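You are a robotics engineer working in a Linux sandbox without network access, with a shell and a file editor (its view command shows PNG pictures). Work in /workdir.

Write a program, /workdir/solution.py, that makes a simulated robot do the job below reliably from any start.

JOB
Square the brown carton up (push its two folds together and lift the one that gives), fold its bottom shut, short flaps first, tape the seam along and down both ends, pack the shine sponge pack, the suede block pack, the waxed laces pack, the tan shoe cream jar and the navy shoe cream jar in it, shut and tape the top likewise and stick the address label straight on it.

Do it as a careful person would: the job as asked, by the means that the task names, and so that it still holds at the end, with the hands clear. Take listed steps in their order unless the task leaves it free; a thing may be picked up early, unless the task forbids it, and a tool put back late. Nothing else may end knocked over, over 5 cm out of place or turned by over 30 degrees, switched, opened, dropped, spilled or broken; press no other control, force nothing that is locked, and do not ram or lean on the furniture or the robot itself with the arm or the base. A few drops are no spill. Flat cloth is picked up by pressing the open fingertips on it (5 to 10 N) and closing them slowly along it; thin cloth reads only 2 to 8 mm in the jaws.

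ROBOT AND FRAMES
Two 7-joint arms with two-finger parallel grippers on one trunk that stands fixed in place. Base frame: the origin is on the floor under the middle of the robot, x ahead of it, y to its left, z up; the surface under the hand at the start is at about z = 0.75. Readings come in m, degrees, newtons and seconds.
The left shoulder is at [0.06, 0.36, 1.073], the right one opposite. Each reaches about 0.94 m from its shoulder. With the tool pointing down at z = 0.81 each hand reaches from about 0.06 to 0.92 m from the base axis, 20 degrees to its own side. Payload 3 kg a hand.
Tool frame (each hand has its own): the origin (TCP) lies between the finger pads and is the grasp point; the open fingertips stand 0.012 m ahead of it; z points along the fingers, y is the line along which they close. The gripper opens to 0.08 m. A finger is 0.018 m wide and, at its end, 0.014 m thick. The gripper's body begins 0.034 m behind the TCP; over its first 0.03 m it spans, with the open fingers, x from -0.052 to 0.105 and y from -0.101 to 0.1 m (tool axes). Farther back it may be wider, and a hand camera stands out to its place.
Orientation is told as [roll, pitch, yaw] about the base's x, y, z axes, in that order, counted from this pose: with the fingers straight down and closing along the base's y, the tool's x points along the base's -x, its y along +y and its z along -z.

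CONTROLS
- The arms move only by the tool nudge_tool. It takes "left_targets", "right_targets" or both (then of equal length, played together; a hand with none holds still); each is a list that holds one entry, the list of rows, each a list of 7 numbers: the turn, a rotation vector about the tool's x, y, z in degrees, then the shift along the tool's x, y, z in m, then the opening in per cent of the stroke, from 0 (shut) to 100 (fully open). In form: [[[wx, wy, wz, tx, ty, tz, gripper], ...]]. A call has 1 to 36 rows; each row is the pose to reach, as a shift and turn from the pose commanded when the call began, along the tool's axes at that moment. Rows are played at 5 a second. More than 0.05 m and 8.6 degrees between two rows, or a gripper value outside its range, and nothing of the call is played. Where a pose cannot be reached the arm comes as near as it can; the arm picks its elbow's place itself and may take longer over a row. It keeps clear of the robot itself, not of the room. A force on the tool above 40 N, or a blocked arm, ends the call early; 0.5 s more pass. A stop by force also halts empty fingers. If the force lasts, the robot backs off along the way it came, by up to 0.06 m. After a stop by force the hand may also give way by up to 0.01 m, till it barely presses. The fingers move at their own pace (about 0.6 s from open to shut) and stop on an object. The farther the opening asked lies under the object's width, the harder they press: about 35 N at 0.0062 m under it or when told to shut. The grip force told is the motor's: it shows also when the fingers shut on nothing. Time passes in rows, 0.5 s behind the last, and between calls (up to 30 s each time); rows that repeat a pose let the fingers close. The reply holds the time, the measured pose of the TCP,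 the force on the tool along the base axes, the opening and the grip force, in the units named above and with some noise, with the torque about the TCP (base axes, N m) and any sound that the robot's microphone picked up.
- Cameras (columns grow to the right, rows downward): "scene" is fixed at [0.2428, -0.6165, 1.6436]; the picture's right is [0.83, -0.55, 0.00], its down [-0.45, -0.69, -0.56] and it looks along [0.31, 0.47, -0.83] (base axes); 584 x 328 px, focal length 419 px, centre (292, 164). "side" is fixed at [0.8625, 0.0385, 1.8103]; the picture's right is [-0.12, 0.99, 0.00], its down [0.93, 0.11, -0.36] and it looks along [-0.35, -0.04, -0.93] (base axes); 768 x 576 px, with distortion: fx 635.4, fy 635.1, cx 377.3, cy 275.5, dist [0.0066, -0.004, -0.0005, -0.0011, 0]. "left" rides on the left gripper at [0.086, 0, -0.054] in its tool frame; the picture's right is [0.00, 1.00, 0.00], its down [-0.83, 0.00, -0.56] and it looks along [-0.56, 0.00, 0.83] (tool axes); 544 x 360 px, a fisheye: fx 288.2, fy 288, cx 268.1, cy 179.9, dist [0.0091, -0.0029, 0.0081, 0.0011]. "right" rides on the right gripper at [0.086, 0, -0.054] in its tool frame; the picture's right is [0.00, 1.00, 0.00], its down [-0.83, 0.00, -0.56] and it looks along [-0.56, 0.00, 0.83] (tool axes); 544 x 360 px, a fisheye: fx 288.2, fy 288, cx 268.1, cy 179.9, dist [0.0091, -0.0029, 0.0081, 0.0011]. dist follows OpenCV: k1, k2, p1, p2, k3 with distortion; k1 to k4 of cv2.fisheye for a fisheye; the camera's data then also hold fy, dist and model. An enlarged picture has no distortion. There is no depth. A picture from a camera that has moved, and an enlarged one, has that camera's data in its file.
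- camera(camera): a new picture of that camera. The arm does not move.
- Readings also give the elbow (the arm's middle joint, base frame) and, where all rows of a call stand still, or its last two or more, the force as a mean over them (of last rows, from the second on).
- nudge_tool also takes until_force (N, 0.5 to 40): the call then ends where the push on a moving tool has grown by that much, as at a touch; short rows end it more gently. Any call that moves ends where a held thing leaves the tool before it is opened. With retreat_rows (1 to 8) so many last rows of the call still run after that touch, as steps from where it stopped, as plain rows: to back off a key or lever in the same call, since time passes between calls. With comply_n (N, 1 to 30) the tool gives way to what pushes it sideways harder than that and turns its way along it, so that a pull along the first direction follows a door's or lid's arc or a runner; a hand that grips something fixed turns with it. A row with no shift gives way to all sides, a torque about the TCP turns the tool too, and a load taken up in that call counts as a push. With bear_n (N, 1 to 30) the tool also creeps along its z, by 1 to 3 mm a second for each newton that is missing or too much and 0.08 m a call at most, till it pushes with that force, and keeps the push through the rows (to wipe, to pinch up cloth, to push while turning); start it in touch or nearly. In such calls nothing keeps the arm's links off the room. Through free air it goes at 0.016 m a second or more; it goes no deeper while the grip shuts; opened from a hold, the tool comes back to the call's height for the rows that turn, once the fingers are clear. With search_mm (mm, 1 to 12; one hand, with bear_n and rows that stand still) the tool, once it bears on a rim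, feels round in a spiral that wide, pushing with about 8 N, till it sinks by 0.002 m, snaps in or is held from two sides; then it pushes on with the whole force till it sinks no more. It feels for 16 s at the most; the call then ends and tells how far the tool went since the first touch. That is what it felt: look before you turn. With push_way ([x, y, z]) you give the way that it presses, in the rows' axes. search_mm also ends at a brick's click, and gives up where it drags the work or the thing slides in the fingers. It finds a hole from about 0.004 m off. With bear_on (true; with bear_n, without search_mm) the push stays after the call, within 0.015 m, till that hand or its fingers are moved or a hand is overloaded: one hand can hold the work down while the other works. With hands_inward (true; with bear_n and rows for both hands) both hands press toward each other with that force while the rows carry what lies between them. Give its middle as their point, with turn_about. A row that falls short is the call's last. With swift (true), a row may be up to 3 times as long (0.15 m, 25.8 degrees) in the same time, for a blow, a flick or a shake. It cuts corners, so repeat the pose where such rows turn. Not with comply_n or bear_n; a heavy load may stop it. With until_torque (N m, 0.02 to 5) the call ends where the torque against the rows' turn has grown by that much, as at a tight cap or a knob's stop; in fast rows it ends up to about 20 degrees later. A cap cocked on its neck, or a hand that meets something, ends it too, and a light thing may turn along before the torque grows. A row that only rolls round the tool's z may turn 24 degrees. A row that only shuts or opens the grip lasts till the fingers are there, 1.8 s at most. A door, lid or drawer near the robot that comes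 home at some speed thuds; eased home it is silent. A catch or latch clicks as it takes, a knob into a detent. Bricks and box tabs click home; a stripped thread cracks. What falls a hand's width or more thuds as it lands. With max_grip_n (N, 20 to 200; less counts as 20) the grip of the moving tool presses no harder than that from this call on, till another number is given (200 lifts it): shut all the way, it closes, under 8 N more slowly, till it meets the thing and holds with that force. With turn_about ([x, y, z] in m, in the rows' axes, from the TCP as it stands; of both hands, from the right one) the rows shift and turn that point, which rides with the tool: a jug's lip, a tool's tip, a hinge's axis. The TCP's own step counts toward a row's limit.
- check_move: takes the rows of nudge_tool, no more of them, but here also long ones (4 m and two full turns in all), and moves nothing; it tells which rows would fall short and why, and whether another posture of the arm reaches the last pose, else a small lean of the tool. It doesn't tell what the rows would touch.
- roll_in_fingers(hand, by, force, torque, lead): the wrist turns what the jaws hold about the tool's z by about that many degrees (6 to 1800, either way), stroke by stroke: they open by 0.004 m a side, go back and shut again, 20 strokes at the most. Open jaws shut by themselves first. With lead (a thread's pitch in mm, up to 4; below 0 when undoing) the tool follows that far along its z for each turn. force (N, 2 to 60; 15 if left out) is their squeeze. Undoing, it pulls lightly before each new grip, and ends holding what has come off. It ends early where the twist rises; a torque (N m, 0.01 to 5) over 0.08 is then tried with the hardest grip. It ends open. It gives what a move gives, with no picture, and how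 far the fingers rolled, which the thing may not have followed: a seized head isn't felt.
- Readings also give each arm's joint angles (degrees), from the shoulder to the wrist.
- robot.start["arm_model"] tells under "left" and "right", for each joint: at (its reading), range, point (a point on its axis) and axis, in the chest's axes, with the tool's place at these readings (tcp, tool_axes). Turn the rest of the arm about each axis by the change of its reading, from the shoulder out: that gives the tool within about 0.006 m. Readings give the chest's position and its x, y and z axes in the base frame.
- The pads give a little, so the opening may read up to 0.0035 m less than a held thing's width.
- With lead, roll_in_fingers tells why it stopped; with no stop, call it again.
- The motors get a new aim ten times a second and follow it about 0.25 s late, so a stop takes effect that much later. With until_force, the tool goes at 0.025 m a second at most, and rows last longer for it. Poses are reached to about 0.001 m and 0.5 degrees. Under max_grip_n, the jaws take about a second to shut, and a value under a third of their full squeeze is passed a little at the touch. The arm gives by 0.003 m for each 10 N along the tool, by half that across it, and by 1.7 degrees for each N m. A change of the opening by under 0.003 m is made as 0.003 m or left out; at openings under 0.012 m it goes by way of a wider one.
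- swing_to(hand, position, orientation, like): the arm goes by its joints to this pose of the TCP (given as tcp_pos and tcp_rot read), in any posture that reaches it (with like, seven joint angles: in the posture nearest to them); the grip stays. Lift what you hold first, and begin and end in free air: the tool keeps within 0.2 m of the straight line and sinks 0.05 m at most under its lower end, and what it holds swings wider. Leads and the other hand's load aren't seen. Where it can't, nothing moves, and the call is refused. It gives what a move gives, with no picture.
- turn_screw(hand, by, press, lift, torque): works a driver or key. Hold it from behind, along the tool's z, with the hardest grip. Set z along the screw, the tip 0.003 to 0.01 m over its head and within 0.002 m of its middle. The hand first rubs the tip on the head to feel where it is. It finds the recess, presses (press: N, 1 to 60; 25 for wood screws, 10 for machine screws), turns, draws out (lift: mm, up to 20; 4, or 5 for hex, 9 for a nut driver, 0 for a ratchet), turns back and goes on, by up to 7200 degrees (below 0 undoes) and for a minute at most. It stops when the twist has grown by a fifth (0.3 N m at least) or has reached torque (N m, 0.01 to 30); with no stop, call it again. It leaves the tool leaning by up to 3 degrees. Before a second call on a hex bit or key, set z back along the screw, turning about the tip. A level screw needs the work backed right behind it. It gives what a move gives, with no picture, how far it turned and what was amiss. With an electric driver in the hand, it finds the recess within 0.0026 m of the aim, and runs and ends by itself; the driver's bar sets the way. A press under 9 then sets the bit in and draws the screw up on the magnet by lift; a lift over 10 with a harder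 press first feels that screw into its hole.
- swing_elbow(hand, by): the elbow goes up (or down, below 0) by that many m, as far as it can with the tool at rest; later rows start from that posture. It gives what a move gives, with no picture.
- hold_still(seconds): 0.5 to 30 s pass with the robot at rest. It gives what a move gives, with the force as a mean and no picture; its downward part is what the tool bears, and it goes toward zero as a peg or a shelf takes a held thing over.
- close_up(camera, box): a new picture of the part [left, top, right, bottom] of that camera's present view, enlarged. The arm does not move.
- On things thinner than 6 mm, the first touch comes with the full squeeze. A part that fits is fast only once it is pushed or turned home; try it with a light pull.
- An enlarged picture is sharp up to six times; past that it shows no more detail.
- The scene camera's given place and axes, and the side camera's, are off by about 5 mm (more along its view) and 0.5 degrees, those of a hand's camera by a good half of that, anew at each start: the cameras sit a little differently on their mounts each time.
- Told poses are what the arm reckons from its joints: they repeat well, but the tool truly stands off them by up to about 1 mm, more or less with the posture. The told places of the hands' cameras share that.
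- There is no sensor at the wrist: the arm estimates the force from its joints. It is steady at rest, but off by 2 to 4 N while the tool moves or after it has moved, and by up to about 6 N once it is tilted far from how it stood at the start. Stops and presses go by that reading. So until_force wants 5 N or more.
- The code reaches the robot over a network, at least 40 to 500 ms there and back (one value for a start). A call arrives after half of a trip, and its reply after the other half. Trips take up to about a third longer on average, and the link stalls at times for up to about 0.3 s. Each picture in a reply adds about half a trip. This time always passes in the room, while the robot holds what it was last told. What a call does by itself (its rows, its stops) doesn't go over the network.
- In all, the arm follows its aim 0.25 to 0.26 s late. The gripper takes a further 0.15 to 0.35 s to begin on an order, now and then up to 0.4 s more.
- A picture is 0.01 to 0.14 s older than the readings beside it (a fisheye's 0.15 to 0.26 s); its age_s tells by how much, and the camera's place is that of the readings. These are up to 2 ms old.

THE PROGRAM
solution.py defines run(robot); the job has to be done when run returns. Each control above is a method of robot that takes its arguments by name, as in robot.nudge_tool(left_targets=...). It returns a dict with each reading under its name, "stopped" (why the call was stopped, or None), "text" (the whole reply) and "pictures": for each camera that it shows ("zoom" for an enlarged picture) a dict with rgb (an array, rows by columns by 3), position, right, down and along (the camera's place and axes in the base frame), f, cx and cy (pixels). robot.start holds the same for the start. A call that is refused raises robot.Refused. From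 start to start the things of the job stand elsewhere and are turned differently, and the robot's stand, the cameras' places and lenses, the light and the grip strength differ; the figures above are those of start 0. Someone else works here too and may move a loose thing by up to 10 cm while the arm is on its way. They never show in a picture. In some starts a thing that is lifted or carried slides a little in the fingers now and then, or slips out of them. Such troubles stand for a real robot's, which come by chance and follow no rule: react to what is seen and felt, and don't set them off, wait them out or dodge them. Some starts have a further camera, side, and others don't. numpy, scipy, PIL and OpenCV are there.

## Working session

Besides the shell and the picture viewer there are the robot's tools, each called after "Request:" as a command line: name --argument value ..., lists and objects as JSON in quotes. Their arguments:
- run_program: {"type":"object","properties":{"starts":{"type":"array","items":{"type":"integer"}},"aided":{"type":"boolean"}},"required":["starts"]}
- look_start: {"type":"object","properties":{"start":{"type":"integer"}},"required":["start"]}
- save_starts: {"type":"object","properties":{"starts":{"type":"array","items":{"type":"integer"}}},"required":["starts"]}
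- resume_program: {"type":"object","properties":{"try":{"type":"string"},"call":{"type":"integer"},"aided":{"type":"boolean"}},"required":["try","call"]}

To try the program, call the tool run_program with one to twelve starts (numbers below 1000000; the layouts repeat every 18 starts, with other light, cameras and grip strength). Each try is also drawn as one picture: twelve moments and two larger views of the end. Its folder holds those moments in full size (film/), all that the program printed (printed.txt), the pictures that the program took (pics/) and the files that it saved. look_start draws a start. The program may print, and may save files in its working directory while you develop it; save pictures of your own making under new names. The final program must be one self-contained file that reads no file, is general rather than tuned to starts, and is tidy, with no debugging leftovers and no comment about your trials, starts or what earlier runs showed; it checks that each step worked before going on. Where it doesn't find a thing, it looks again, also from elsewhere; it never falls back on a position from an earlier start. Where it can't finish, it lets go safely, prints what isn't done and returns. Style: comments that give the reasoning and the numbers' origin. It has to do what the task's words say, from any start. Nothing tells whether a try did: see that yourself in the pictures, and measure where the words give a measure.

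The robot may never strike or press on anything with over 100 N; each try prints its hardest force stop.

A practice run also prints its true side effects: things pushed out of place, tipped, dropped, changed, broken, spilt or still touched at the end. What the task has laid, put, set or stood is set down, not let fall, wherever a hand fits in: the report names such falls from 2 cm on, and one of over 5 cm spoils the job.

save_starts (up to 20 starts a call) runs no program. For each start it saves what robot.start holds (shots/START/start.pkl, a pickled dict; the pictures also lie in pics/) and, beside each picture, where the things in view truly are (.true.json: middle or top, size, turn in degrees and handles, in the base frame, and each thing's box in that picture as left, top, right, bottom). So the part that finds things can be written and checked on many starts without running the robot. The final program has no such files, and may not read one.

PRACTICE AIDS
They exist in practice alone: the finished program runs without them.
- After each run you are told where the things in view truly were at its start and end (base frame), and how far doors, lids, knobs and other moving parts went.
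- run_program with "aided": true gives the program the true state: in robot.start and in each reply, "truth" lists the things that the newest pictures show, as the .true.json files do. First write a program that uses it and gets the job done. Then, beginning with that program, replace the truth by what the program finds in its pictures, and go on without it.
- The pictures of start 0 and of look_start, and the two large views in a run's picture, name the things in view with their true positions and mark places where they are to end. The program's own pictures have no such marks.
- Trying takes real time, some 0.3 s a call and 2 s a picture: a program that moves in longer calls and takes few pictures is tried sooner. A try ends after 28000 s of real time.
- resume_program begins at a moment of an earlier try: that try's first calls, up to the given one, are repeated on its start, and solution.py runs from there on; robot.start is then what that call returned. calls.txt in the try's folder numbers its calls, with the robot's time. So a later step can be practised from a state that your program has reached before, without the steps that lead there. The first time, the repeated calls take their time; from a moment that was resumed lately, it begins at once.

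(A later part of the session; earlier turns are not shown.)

```bash
cd /workdir; cat src/d_job.py
```

```text
# ---------------------------------------------------------------------------------------------
# The job
# ---------------------------------------------------------------------------------------------

WORK_YAW = 50       # turned so, the seam runs where the right arm can lead the gun all along it
# Four viewpoints round the board on each side, as (ahead of the flat, out from it, azimuth, angle, distance).
SURVEY = ((0.0, 0.33, -130, 22, 0.42), (0.03, 0.36, 180, 30, 0.34), (-0.02, 0.3, 180, 2, 0.42), (0.04, 0.26, 90, 28, 0.4))


class Job:
    """The steps, each with its check. self.box is the carton as last seen; its `rest` holds its
    skew and, once it stands, the angles of the near, far, right and left flap."""

    def __init__(self, robot):
        self.rig = Rig(robot)
        self.eyes = Eyes(self.rig)
        self.faults = (Failed, robot.Refused)

    def steps(self):
        return [('find the things', self.survey),
                ('open the flat carton', self.open_carton),
                ('stand it up', self.stand_carton),
                ('square it', self.square_carton),
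                ('fold its bottom shut', self.shut),
                ('tape its bottom', self.tape_seam),
                ('turn it over', self.turn_carton),
                ('pack the goods', self.pack_goods),
                ('fold its top shut', self.shut),
                ('tape its top', self.tape_seam),
                ('stick the label on', self.stick_label)]

    def let_go(self):
        self.rig.release()
        for h in HANDS:
            self.rig.rise(h)

    def achieve(self, done, act, look, tries=4):
        """Act and look again till it is done. A thing that was moved meanwhile is just sought anew."""
        why = 'it did not take'
        for _ in range(tries):
            if done():
                return
            try:
                act()
            except Moved as moved:
                why = moved
                for h in HANDS:
                    self.rig.rise(h)
            except self.faults as fault:
                why = fault
                self.let_go()
            look()
        if not done():
            raise Failed(why)

    def see_box(self, kind=None, c=None, yaw=None, rest=None):
        """Look for the carton, both as it should be now and as it was."""
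        was = self.box
        should = np.r_[(was.c if c is None else c)[:2], was.yaw if yaw is None else yaw, was.rest if rest is None else rest]
        guesses = [(kind or was.kind, should)]
        if kind or c is not None or was.kind is LYING:
            guesses.append((was.kind, was.pose))
        self.box = self.eyes.find(*guesses)

    def box_at(self, c, yaw):
        return norm(self.box.c - c) < 0.02 and abs(self.box.yaw - yaw) < 6

    # The places -----------------------------------------------------------------------------

    def survey(self):
        rig, eyes = self.rig, self.eyes
        for h in HANDS[::-1]:
            rig.park(h)
        # The flat lies somewhere in front of the robot, with a board on each side of it.
        flat = eyes.find((LYING, V(0.62, 0.04, 0, 2)), reach=0.25)
        self.order_board, self.goods = self.survey_board('left', flat, GOODS)
        tool_board, (self.gun, self.label) = self.survey_board('right', flat, (GUN, LABEL_FED))
        self.plan({'left': self.order_board, 'right': tool_board})
        self.box = eyes.find((LYING, flat.pose))

    def survey_board(self, h, flat, kinds):
        """Look at one board from all round, calibrate that hand's camera on it and find what lies on it."""
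        eyes, lens, kind, s = self.eyes, self.eyes.lenses[h], BOARDS[h], SIDE[h]
        middle = at(flat.c - flat.u * 0.085, TABLE)
        views = [eyes.look(middle + X * ahead, [(h, s * out, s * azimuth, down, far)])[0]
                 for ahead, out, azimuth, down, far in SURVEY]
        guess = V(middle[0], middle[1] + s * 0.36, 0, 1)
        hiding = [feeder(fit(LABEL_FED, views, guess[:3], 0.22))] if LABEL_FED in kinds else []
        board = fit(kind, [view.anew(hiding) for view in views], guess, 0.15)
        lens.match([view.picture for view in views + flat.finder.views if view.lens is lens],
                   board.c[0] - kind.size[0] / 2 - 0.03)
        lens.calibrate(0)
        board = fit(kind, [view.anew(hiding) for view in views], board.pose, 0) or eyes.find((kind, guess))
        # A board that seems too large tells how much nearer the camera is than it is said to be.
        far = np.mean([norm(view.origin - at(board.c, BOARD_TOP)) for view in board.finder.views])
        lens.calibrate(np.clip((board.rest[0] - 1) * far, -0.01, 0.01))
        views, guess = [view.anew() for view in views], np.r_[board.pose[:3], BOARD_TOP]
        guesses = [(thing, guess[:len(thing.steps)]) for thing in kinds]
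        things = [fit(thing, views, pose, 0.13) or eyes.find((thing, pose)) for thing, pose in guesses]
        self.rig.park(h)
        return board, things

    def plan(self, boards):
        """The carton has the lane between the boards, which is little wider than the flat."""
        def edge(h, x):
            board = boards[h]
            point = board.c - SIDE[h] * board.u * board.kind.size[1] / 2
            return point[1] + (x - point[0]) * board.w[1] / board.w[0]

        near = {h: boards[h].c[0] - boards[h].kind.size[0] / 2 for h in HANDS}
        # The flat is opened so near that the right hand's body (0.1 m) stays short of the tape roll.
        x = near['right'] + 0.046
        left, right = edge('left', x), max(edge('right', x + dx) for dx in (-0.035, 0.135))
        # The left fingertips need 0.034 m of table beside the fold; the right ones can stay over the board.
        self.flat_place = V(x, right + max(0.003, (left - right - FLAT_LEN - 0.034) / 2) + FLAT_LEN - 0.12, 0)
        # Standing, it stays on the table (whose edge is some 0.045 m short of the boards) but near
        # enough for the wrists, and between the tape roll and the goods.
        x = max(0.58, min(near.values()) + 0.075)
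        self.lane = V(x, (left + right) / 2, 0)
        # At the gun the gripper's body (0.101 m to each side) must miss the feeder and the corner of
        # the turned carton (0.148 m). Apart from that, the farther right the easier for the right arm.
        self.gun_home = self.gun.c + self.gun.u * max(0, self.crowding()), self.gun.yaw
        self.work_place = V(x, max(-0.045, gun_grip(*self.gun_home)[0][1] + 0.256), 0)
        # Turning over and packing need room for the left hand's body on the side of the goods.
        self.fill_place = V(x, min(left - 0.21, self.lane[1] + 0.02), 0)
        self.spare_place = V(x, right + HALF_U + 0.012, 0)

    def crowding(self):
        """How much too near the gun lies to the feeder, which reaches 0.06 m from the label."""
        return 0.168 - (self.gun.c - self.label.c) @ self.label.u

    # The carton -----------------------------------------------------------------------------

    def open_carton(self):
        def placed():
            return norm(self.box.c - self.flat_place) < 0.012 and abs(self.box.yaw) < 2.5

        def act():
            if self.box.rest[0] < 12:
                self.achieve(placed, lambda: slide_flat(self.rig, self.eyes, self.box, self.flat_place),
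                             lambda: self.see_box(c=self.flat_place, yaw=0))
            open_flat(self.rig, self.eyes, self.box, x_end())

        def x_end():
            """The level hand that stands it up needs room between the tube and its own shoulder."""
            return max(self.flat_place[0], 0.6 + 0.055 * ramp(-self.lane[1], 0, 0.12))

        # It springs back to about 45 degrees, and has then come 0.12 m to the right.
        self.achieve(lambda: self.box.rest[0] > 32, act,
                     lambda: self.see_box(c=V(x_end(), self.flat_place[1] - 0.12), rest=[45]))

    def stand_carton(self):
        # The pinch is 0.065 m from the middle of the hanging tube.
        self.achieve(lambda: self.box.kind is UPTURNED,
                     lambda: stand_up(self.rig, self.eyes, self.box, self.lane + X * 0.065),
                     lambda: self.see_box(UPTURNED, self.lane, 0, (55, 0, 0, 0, 0)))

    def place_open(self, c, yaw):
        """Bring the open carton to a place, and square it on the way if it is not."""
        def square():
            return abs(self.box.rest[0] - 90) < 5

        self.achieve(lambda: square() and self.box_at(c, yaw),
                     lambda: carry_open(self.rig, self.eyes, self.box, c, yaw, None if square() else self.lane),
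                     lambda: self.see_box(c=c, yaw=yaw, rest=np.r_[90, self.box.rest[1:]]))

    def square_carton(self):
        # A near flap that has been bent out is weaker than the far one: the carton then gives way
        # toward it by 0.009 m as the two are folded.
        self.place_open(self.work_place + heading(WORK_YAW) * 0.009 * (self.box.rest[1] < -30), WORK_YAW)

    def shut(self):
        self.square_carton()
        self.achieve(lambda: min(self.box.rest[3:]) > 40, lambda: fold_short(self.rig, self.eyes, self.box),
                     lambda: self.see_box(rest=np.r_[self.box.rest[:3], 88, 88]))
        self.achieve(lambda: min(self.box.rest[1:3]) > 38, lambda: fold_long(self.rig, self.eyes, self.box),
                     lambda: self.see_box(rest=(90, 52, 52, 88, 88)))

    def see_gun(self):
        self.rig.park('left')
        self.gun = self.eyes.find((GUN, self.gun.pose))
        self.label = fit(LABEL_FED, self.gun.finder.views, self.label.pose, 0.13) or self.label

    def tape_seam(self):
        rig, eyes = self.rig, self.eyes

        def act():
            self.see_gun()
            self.achieve(lambda: self.crowding() < 0.004, lambda: shift_gun(rig, eyes, self.gun, self.crowding()), self.see_gun)
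            tape(rig, eyes, self.gun, self.box, self.gun_home)

        def look():
            """The usual views show the seam and the left end; the right end needs one more."""
            nonlocal taped
            self.see_box(rest=(90, 90, 90, 90, 90))
            box = self.box
            end = eyes.look(at(box.c - box.u * 0.1, box.top - 0.02), [('right', 0, box.yaw - 115, 48, 0.27)])
            taped = min(box.rest[1:3]) > 70 and tape_shows(box, box.finder.views + end, (-1, 1))

        taped = False
        self.achieve(lambda: taped, act, look)

    def turn_carton(self):
        def look():
            """Both ways up it has much the same outline, so the tape on top tells."""
            upturned = self.box
            self.see_box(UPRIGHT, rest=(90, 0, 0, 0, 0))
            views = self.box.finder.views
            upturned = fit(UPTURNED, views, np.r_[self.box.pose[:3], upturned.rest], 0)
            self.box = upturned if tape_shows(upturned, views, ()) else fit(UPRIGHT, views, np.r_[self.box.pose[:4], 0, 0, 0, 0], 0)

        def act():
            self.achieve(lambda: self.box_at(self.fill_place, 0),
                         lambda: carry_shut(self.rig, self.eyes, self.box, self.fill_place),
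                         lambda: self.see_box(c=self.fill_place, yaw=0))
            turn_over(self.rig, self.eyes, self.box)

        self.achieve(lambda: self.box.kind is UPRIGHT, act, look)

    # The goods and the label ----------------------------------------------------------------

    def pack_goods(self):
        rig, eyes = self.rig, self.eyes
        self.achieve(lambda: self.box.rest[1] < -30, lambda: splay_near_flap(rig, eyes, self.box),
                     lambda: self.see_box(rest=(90, -45, 0, 0, 0)))
        # The hand only fits over the carton's middle line, so the goods make two piles there: the
        # packs, largest first, by the far wall and the jars by the near one. Both end under the lid.
        piles = {0.032: FLOOR, -0.047: FLOOR}
        while self.goods:
            across = -0.047 if self.goods[0].kind.most else 0.032
            piles[across] += self.pack_next(across, piles[across])
            self.goods.pop(0)
        self.see_box()

    def see_good(self, astray):
        """The next good. One that is astray may lie anywhere between its board and the carton."""
        thing, board = self.goods[0], self.order_board
        self.rig.park('right')
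        if astray:
            guess = np.r_[(thing.c + self.box.c + Y * HALF_U)[:2] / 2, 0, BOARD_TOP]
            thing = self.eyes.find(*[(kind, guess) for kind in fallen(thing.kind)], reach=0.24)
        else:
            thing = self.eyes.find((thing.kind, thing.pose))
        if any(abs((thing.c - board.c) @ axis) > size / 2 for axis, size in zip((board.w, board.u), board.kind.size)):
            thing = fit(thing.kind, thing.finder.views, np.r_[thing.pose[:3], TABLE], 0)
        return thing

    def grasp(self, thing):
        """Which way the camera is to point when a good is taken; None if the carton is in the way. Only
        -45 to 275 degrees let the wrist turn to the carton. Room for the fingers comes first."""
        def room(yaw, things):
            p, R = good_grip(thing.kind, thing.c, yaw, thing.rest[0])
            solids = [solid for other in things for solid in other.solids()]
            return min(0.005, clearance(p, R, thing.kind.size[1] + SPARE, solids)) * reaches('left', p, R, 50)

        yaws = np.arange(-45, 275, 45) if thing.kind.most else thing.yaw + np.arange(-360, 541, 180)
        yaws = [yaw for yaw in yaws if -45 <= yaw <= 275 and room(yaw, [self.box]) == 0.005]
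        return max(yaws, key=lambda yaw: (room(yaw, self.goods[1:]), -abs(yaw - 110)), default=None)

    def put_back(self, thing):
        """Bring a good that is too near the carton back to its own place on the board."""
        own = self.goods[0]
        yaws = self.grasp(thing), self.grasp(own)
        if None in yaws:
            raise Failed(f'the hand cannot get at {thing.kind.name}')
        place = own.c, yaws[1], BOARD_TOP
        carry_good(self.rig, thing.kind, take_good(self.rig, self.eyes, thing, yaws[0]), place)
        lower_good(self.rig, thing.kind, place, BOARD_TOP + 0.03)

    def pack_next(self, across, foot):
        """Returns by how much the pile is sure to have grown; a good that slips may also fall in."""
        rig, eyes, kind = self.rig, self.eyes, self.goods[0].kind
        packed, astray, grown = False, False, 0

        def act():
            nonlocal packed, grown
            thing = self.see_good(astray)
            if self.grasp(thing) is None:
                self.place_open(self.spare_place, 0)
                thing = self.see_good(True)
            if self.box_at(self.spare_place, 0):
                self.put_back(thing)
            if not self.box_at(self.fill_place, 0):
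                return self.place_open(self.fill_place, 0)
            # Over the near pile, the gripper's back meets the carton's rim 0.017 m above the floor.
            pack(rig, eyes, thing, self.grasp(thing), self.box, across, max(foot, FLOOR + 0.017 * (across < 0)))
            packed, grown = lies_in(self.box, kind, eyes.view('left')), thing.kind.size[2]

        def look():
            nonlocal packed, astray
            if not packed:
                self.see_box()
                rig.park('right')
                above = eyes.look(at(self.box.c, FLOOR), [('left', 0, 180, 4, 0.38)])[0]
                packed, astray = lies_in(self.box, kind, above), True

        self.achieve(lambda: packed, act, look, tries=7)
        return grown

    def stick_label(self):
        rig, eyes = self.rig, self.eyes
        stage = 'fed'

        def act():
            nonlocal stage
            rig.park('left')
            if stage == 'fed':
                self.label = eyes.find((LABEL_FED, self.label.pose))
                take_label(rig, eyes, self.label)
                stage = 'held'
            # In the middle of the near flap, as the leaflet shows it.
            lay_label(rig, eyes, self.box, self.box.c - self.box.w * 0.04)
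            stage = 'laid'

        self.achieve(lambda: stage == 'laid', act, self.see_box)
        box = self.box
        guess = np.r_[(box.c - box.w * 0.04)[:2], box.yaw + 90]
        label = fit(LABEL_LAID, box.finder.views, guess, 0.06) or eyes.find((LABEL_LAID, guess))
        rig.park('left')
        press_label(rig, label, box)
        self.see_box()
        label = fit(LABEL_LAID, self.box.finder.views, label.pose, 0.03)
        if not label or abs(wrap(label.yaw - self.box.yaw, 90)) > 5:
            raise Failed('the label does not lie straight on the lid')


def run(robot):
    job = Job(robot)
    steps = job.steps()
    try:
        while steps:
            steps[0][1]()
            steps.pop(0)
    except job.faults as why:
        print(f'Stopped, as {why}. Not done: {", ".join(what for what, _ in steps)}.')
    try:
        if steps:
            job.let_go()
        for h in HANDS:
            job.rig.park(h)
    except job.faults as why:
        print(f'The hands are not parked, as {why}.')
```

```bash
cd /workdir; cat src/a_core.py
```

```text
"""Make up a carton, pack the order in it, tape it shut and label it.

The flat carton is opened on its side, stood on its head, squared, shut and taped. Then it is turned
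over, packed, shut, taped and labelled. All things are found with the two hand cameras. The robot
looks before each step, once more from just above the work, and again afterwards; a step that did
not take is repeated from what is seen then.
"""
import itertools
import math
import time
from functools import partial
from typing import NamedTuple

import cv2
import numpy as np
from scipy import optimize
from scipy.spatial.transform import Rotation


# ---------------------------------------------------------------------------------------------
# Small geometry helpers (metres and degrees, base frame)
# ---------------------------------------------------------------------------------------------

def V(*values):
    return np.array(values, float)


X, Y, Z = np.eye(3)
DOWN = np.diag([-1.0, 1.0, -1.0])       # tool axes at roll = pitch = yaw = 0


def sind(a):
    return math.sin(math.radians(a))


def cosd(a):
    return math.cos(math.radians(a))


def norm(v):
    return float(np.linalg.norm(v))


def unit(v):
    return np.asarray(v, float) / np.linalg.norm(v)


def ramp(v, lo, hi):
    """0 below lo, 1 above hi, linear between."""
    return min(1.0, max(0.0, (v - lo) / (hi - lo)))


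def wrap(a, period=360.0):
    return (a + period / 2) % period - period / 2


def heading(yaw):
    return V(cosd(yaw), sind(yaw), 0)


def at(p, z):
    """The point above or below p at height z."""
    return V(p[0], p[1], z)


def rot(axis, deg):
    return Rotation.from_rotvec(unit(axis) * math.radians(deg)).as_matrix()


def angle_between(A, B):
    return math.degrees(Rotation.from_matrix(A.T @ B).magnitude())


def hand(fingers, camera):
    """Tool axes with the fingers along `fingers` and the camera's side (tool x) toward `camera`."""
    z = unit(fingers)
    x = unit(camera - z * (camera @ z))
    return np.column_stack([x, np.cross(z, x), z])


def leaning(toward, deg):
    """Direction of the fingers when the wrist leans by deg from upright toward `toward`."""
    return -toward * sind(deg) - Z * cosd(deg)


# ---------------------------------------------------------------------------------------------
# The arms
# ---------------------------------------------------------------------------------------------

HANDS = ('left', 'right')
SIDE = {'left': 1, 'right': -1}
SHOULDER = {h: V(0.06, 0.36 * SIDE[h], 1.073) for h in HANDS}
# Link vectors as they follow from robot.start['arm_model']; the left arm reads joints 1, 3, 5, 7 mirrored.
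UPPER_ARM, FOREARM, WRIST_TO_TCP = V(0.0825, 0, 0.316), V(-0.0825, 0, 0.384), V(-0.088, 0, 0.2071)
JOINT_SIGN = {'left': V(-1, 1, -1, 1, -1, 1, -1), 'right': np.ones(7)}
JOINT_RANGE = V((-164, 164), (-99, 99), (-164, 164), (6, 174), (-164, 164), (-33, 179), (-209, 119))
TIP = 0.012             # fingertips ahead of the TCP
FINGER_HALF = 0.009     # half a finger's width (tool x)
FINGER_THICK = 0.014    # a finger's thickness at its end (tool y)
PER_CENT = 0.0008       # of the gripper's stroke
PARK = {h: V(0.55, 0.42 * SIDE[h], 1.13) for h in HANDS}    # out to its side, over everything


def Ry(a):
    return V((math.cos(a), 0, math.sin(a)), (0, 1, 0), (-math.sin(a), 0, math.cos(a)))


def Rz(a):
    return V((math.cos(a), -math.sin(a), 0), (math.sin(a), math.cos(a), 0), (0, 0, 1))


def postures(h, p, R, swivel):
    """The joint angles that reach a pose with the elbow at this swivel (0 is elbow up, 90 is out
    to its side). For each angle of joint 7 the wrist and the elbow follow in closed form; the
    angles sought are those at which the axes of joints 5 and 6 come out square to each other."""
    a, b = norm(UPPER_ARM), norm(FOREARM)
    bend = [math.atan2(v[0], v[2]) for v in (UPPER_ARM, FOREARM)]

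    def links(q7):
        R6 = R @ Rz(-q7)
        reach = p - R6 @ WRIST_TO_TCP - SHOULDER[h]
        far = norm(reach)
        if not 0.15 < far < a + b - 0.002:
            return None
        along = reach / far
        up = unit(Z - along * along[2])
        out = up * cosd(swivel) - SIDE[h] * np.cross(along, up) * sind(swivel)
        rise = math.acos((a * a + far * far - b * b) / (2 * a * far))
        upper, axis = along * math.cos(rise) + out * math.sin(rise), np.cross(out, along)
        R3 = np.column_stack([np.cross(axis, upper), axis, upper]) @ Ry(-bend[0])
        q4 = math.acos((far * far - a * a - b * b) / (2 * a * b)) + bend[0] - bend[1]
        return R3, q4, (R3 @ Ry(q4)).T @ R6

    grid = np.radians(np.arange(-210.0, 211.0, 4.0))
    skew = [found and found[2][2, 1] for found in map(links, grid)]
    for i in range(len(grid) - 1):
        if skew[i] is None or skew[i + 1] is None or skew[i] * skew[i + 1] > 0:
            continue
        q7 = grid[i] + (grid[i + 1] - grid[i]) * skew[i] / (skew[i] - skew[i + 1])
        R3, q4, W = links(q7)
        for s in (1, -1):
            q = [math.atan2(s * R3[1, 2], s * R3[0, 2]), s * math.acos(np.clip(R3[2, 2], -1, 1)),
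                 math.atan2(s * R3[2, 1], -s * R3[2, 0]), q4, math.atan2(-W[0, 1], W[1, 1]),
                 math.atan2(-W[2, 0], W[2, 2]), q7]
            q = np.degrees(q) * JOINT_SIGN[h]
            if np.all(q > JOINT_RANGE[:, 0] + 4) and np.all(q < JOINT_RANGE[:, 1] - 4) and abs(q[0]) < 140:
                yield q


def reaches(h, p, R, swivel):
    return any(True for _ in postures(h, p, R, swivel))


class Failed(Exception):
    """A step did not work; the text says why."""


class Moved(Failed):
    """A thing is no longer where it was seen."""


class Dropped(Failed):
    """A thing has slipped out of the jaws."""


class Rig:
    """Keeps the pose last commanded for each hand and turns base-frame poses into rows."""

    def __init__(self, robot):
        self.robot = robot
        self.last = robot.start
        self.p, self.R, self.g = {}, {}, {}
        for h in HANDS:
            self.sync(h)
            self.g[h] = min(100.0, self.width(h) / PER_CENT)

    def pos(self, h):
        return V(*self.last[h + '_tcp_pos'])

    def axes(self, h):
        return Rotation.from_euler('xyz', self.last[h + '_tcp_rot'], degrees=True).as_matrix() @ DOWN

    def force(self, h):
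        return V(*self.last[h + '_ft_force'])

    def torque(self, h):
        return V(*self.last[h + '_torque'])

    def width(self, h):
        return self.last[h + '_grip_width']

    def sync(self, h):
        self.p[h], self.R[h] = self.pos(h), self.axes(h)

    def wait(self, seconds):
        self.last = self.robot.hold_still(seconds=seconds)

    def play(self, paths, **options):
        """One nudge_tool call. Returns why it stopped, which only a guarded move may."""
        rows = {h + '_targets': [[[float(v) for v in np.r_[
            np.degrees(Rotation.from_matrix(self.R[h].T @ R).as_rotvec()), self.R[h].T @ (p - self.p[h]), g]]
            for p, R, g in path]] for h, path in paths.items()}
        self.last = self.robot.nudge_tool(**rows, **options)
        stopped = self.last['stopped']
        short = False
        for h, path in paths.items():
            self.p[h], self.R[h], self.g[h] = path[-1]
            # A loaded arm gives way (0.003 m per 10 N, 1.7 degrees per N m); more than that is a miss.
            miss = norm(self.pos(h) - self.p[h]) - 0.0004 * norm(self.force(h))
            turn_miss = angle_between(self.axes(h), self.R[h]) - 2 * norm(self.torque(h))
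            if stopped or 'bear_n' in options:
                self.sync(h)
            elif miss > 0.005 or turn_miss > 3:
                self.sync(h)
                short = short or miss > 0.015 or turn_miss > 6
        if stopped and 'left the tool' in stopped:
            raise Dropped('a thing slipped out of the jaws')
        if short or (stopped and 'until_force' not in options):
            raise Failed(f'a move did not get through ({stopped or "it fell short"})')
        return stopped

    def go(self, left=None, right=None, step=0.04, turn=7.0, hold=0, **options):
        """Move one hand or both in step through waypoints (position, axes, opening); None keeps a
        part. step and turn are the most that one row (0.2 s) may do; hold repeats the last row."""
        ways = {h: w if isinstance(w, list) else [w] for h, w in zip(HANDS, (left, right)) if w is not None}
        now = {h: (self.p[h], self.R[h], self.g[h]) for h in ways}
        paths = {h: [] for h in ways}
        for i in range(max(len(w) for w in ways.values())):
            goal, spin, count = {}, {}, 1
            for h, way in ways.items():
                given = tuple(way[min(i, len(way) - 1)]) + (None,) * 3
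                goal[h] = tuple(old if new is None else new for old, new in zip(now[h], given))
                spin[h] = Rotation.from_matrix(now[h][1].T @ goal[h][1]).as_rotvec()
                count = max(count, math.ceil(norm(goal[h][0] - now[h][0]) / step - 1e-6),
                            math.ceil(math.degrees(norm(spin[h])) / turn - 1e-6))
            for h in ways:
                for k in np.arange(1, count + 1) / count:
                    paths[h].append((now[h][0] + (goal[h][0] - now[h][0]) * k,
                                     now[h][1] @ Rotation.from_rotvec(spin[h] * k).as_matrix(), goal[h][2]))
            now = goal
        for path in paths.values():
            path += path[-1:] * hold
        for first in range(0, len(path), 36):
            stopped = self.play({h: rows[first:first + 36] for h, rows in paths.items()}, **options)
            if stopped:
                return stopped
        return None

    def follow(self, steps, **options):
        """As go, through a list of {hand: waypoint}."""
        return self.go(**{h: [step[h] for step in steps] for h in steps[0]}, **options)

    def swing(self, h, p, R, swivel, detour=True):
        """Go by the joints, in free air, into the posture with this swivel and the wrist bent the
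        usual way: the moves that follow then stay clear of the joints' ends and of a straight wrist."""
        found = [(abs(off) + 2 * max(0, 15 - q[5]) + max(0, 10 - q[1]), q)
                 for off in (0, -8, 8, -16, 16, -30, 30, -45) for q in postures(h, p, R, swivel + off)]
        if not found:
            raise Failed('a pose is out of reach')
        like = min(found, key=lambda f: f[0])[1]
        rpy = Rotation.from_matrix(R @ DOWN.T).as_euler('xyz', degrees=True)
        try:
            self.last = self.robot.swing_to(hand=h, position=p.tolist(), orientation=rpy.tolist(), like=like.tolist())
        except self.robot.Refused as why:
            if not detour:
                raise Failed(f'a swing was refused ({why})') from why
            self.swing(h, PARK[h] + Z * 0.1, DOWN, 50, False)
            return self.swing(h, p, R, swivel, False)
        self.p[h], self.R[h] = p, R
        if self.last['stopped'] or norm(self.pos(h) - p) > 0.01:
            self.sync(h)
            raise Failed('a swing did not get through')

    def elbow(self, h, joint2):
        """With the tool at rest, raise or lower the elbow till joint 2 reads about this (90 is level)."""
        by = UPPER_ARM[2] * (cosd(joint2) - cosd(abs(self.last[h + '_joint angles'][1])))
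        if abs(by) > 0.012:
            self.last = self.robot.swing_elbow(hand=h, by=by)

    def swing_both(self, poses, swivel):
        for h in HANDS:
            self.swing(h, *poses[h][:2], swivel)

    def park(self, h):
        if norm(self.p[h] - PARK[h]) > 0.01:
            self.swing(h, PARK[h], DOWN, 55)

    def reach(self, h, p, R=None):
        """The last bit of the way to a thing, guarded. 10 N is well over the force reading's error."""
        if self.go(**{h: (p, R)}, step=0.01, until_force=10):
            raise Failed('the fingers met something on their way')

    def holds(self, h, width):
        """The pads give by up to 0.0035 m, but shut on nothing the jaws read under 0.001."""
        return max(0.0015, width - 0.005) < self.width(h) < width + 0.004

    def expect(self, h, width, what):
        if not self.holds(h, width):
            raise Dropped(f'{what} is not in the jaws')

    def set_down(self, *hands):
        """Lower whatever hangs in these hands till it stands."""
        drop = min(self.p[h][2] for h in hands) - TABLE - 0.04
        self.go(**{h: (self.p[h] - Z * drop,) for h in hands}, step=0.005, until_force=8)

    def release(self):
        self.go(**{h: (None, None, min(100, (self.width(h) + 0.02) / PER_CENT)) for h in HANDS}, hold=3)

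    def rise(self, h):
        """Back out along the fingers, then up over the highest flap."""
        back = self.p[h] - self.R[h][:, 2] * 0.05
        if self.p[h][2] < 1.08:
            self.go(**{h: [(back,), (at(back, max(back[2], 1.08)),)]}, step=0.02)
```

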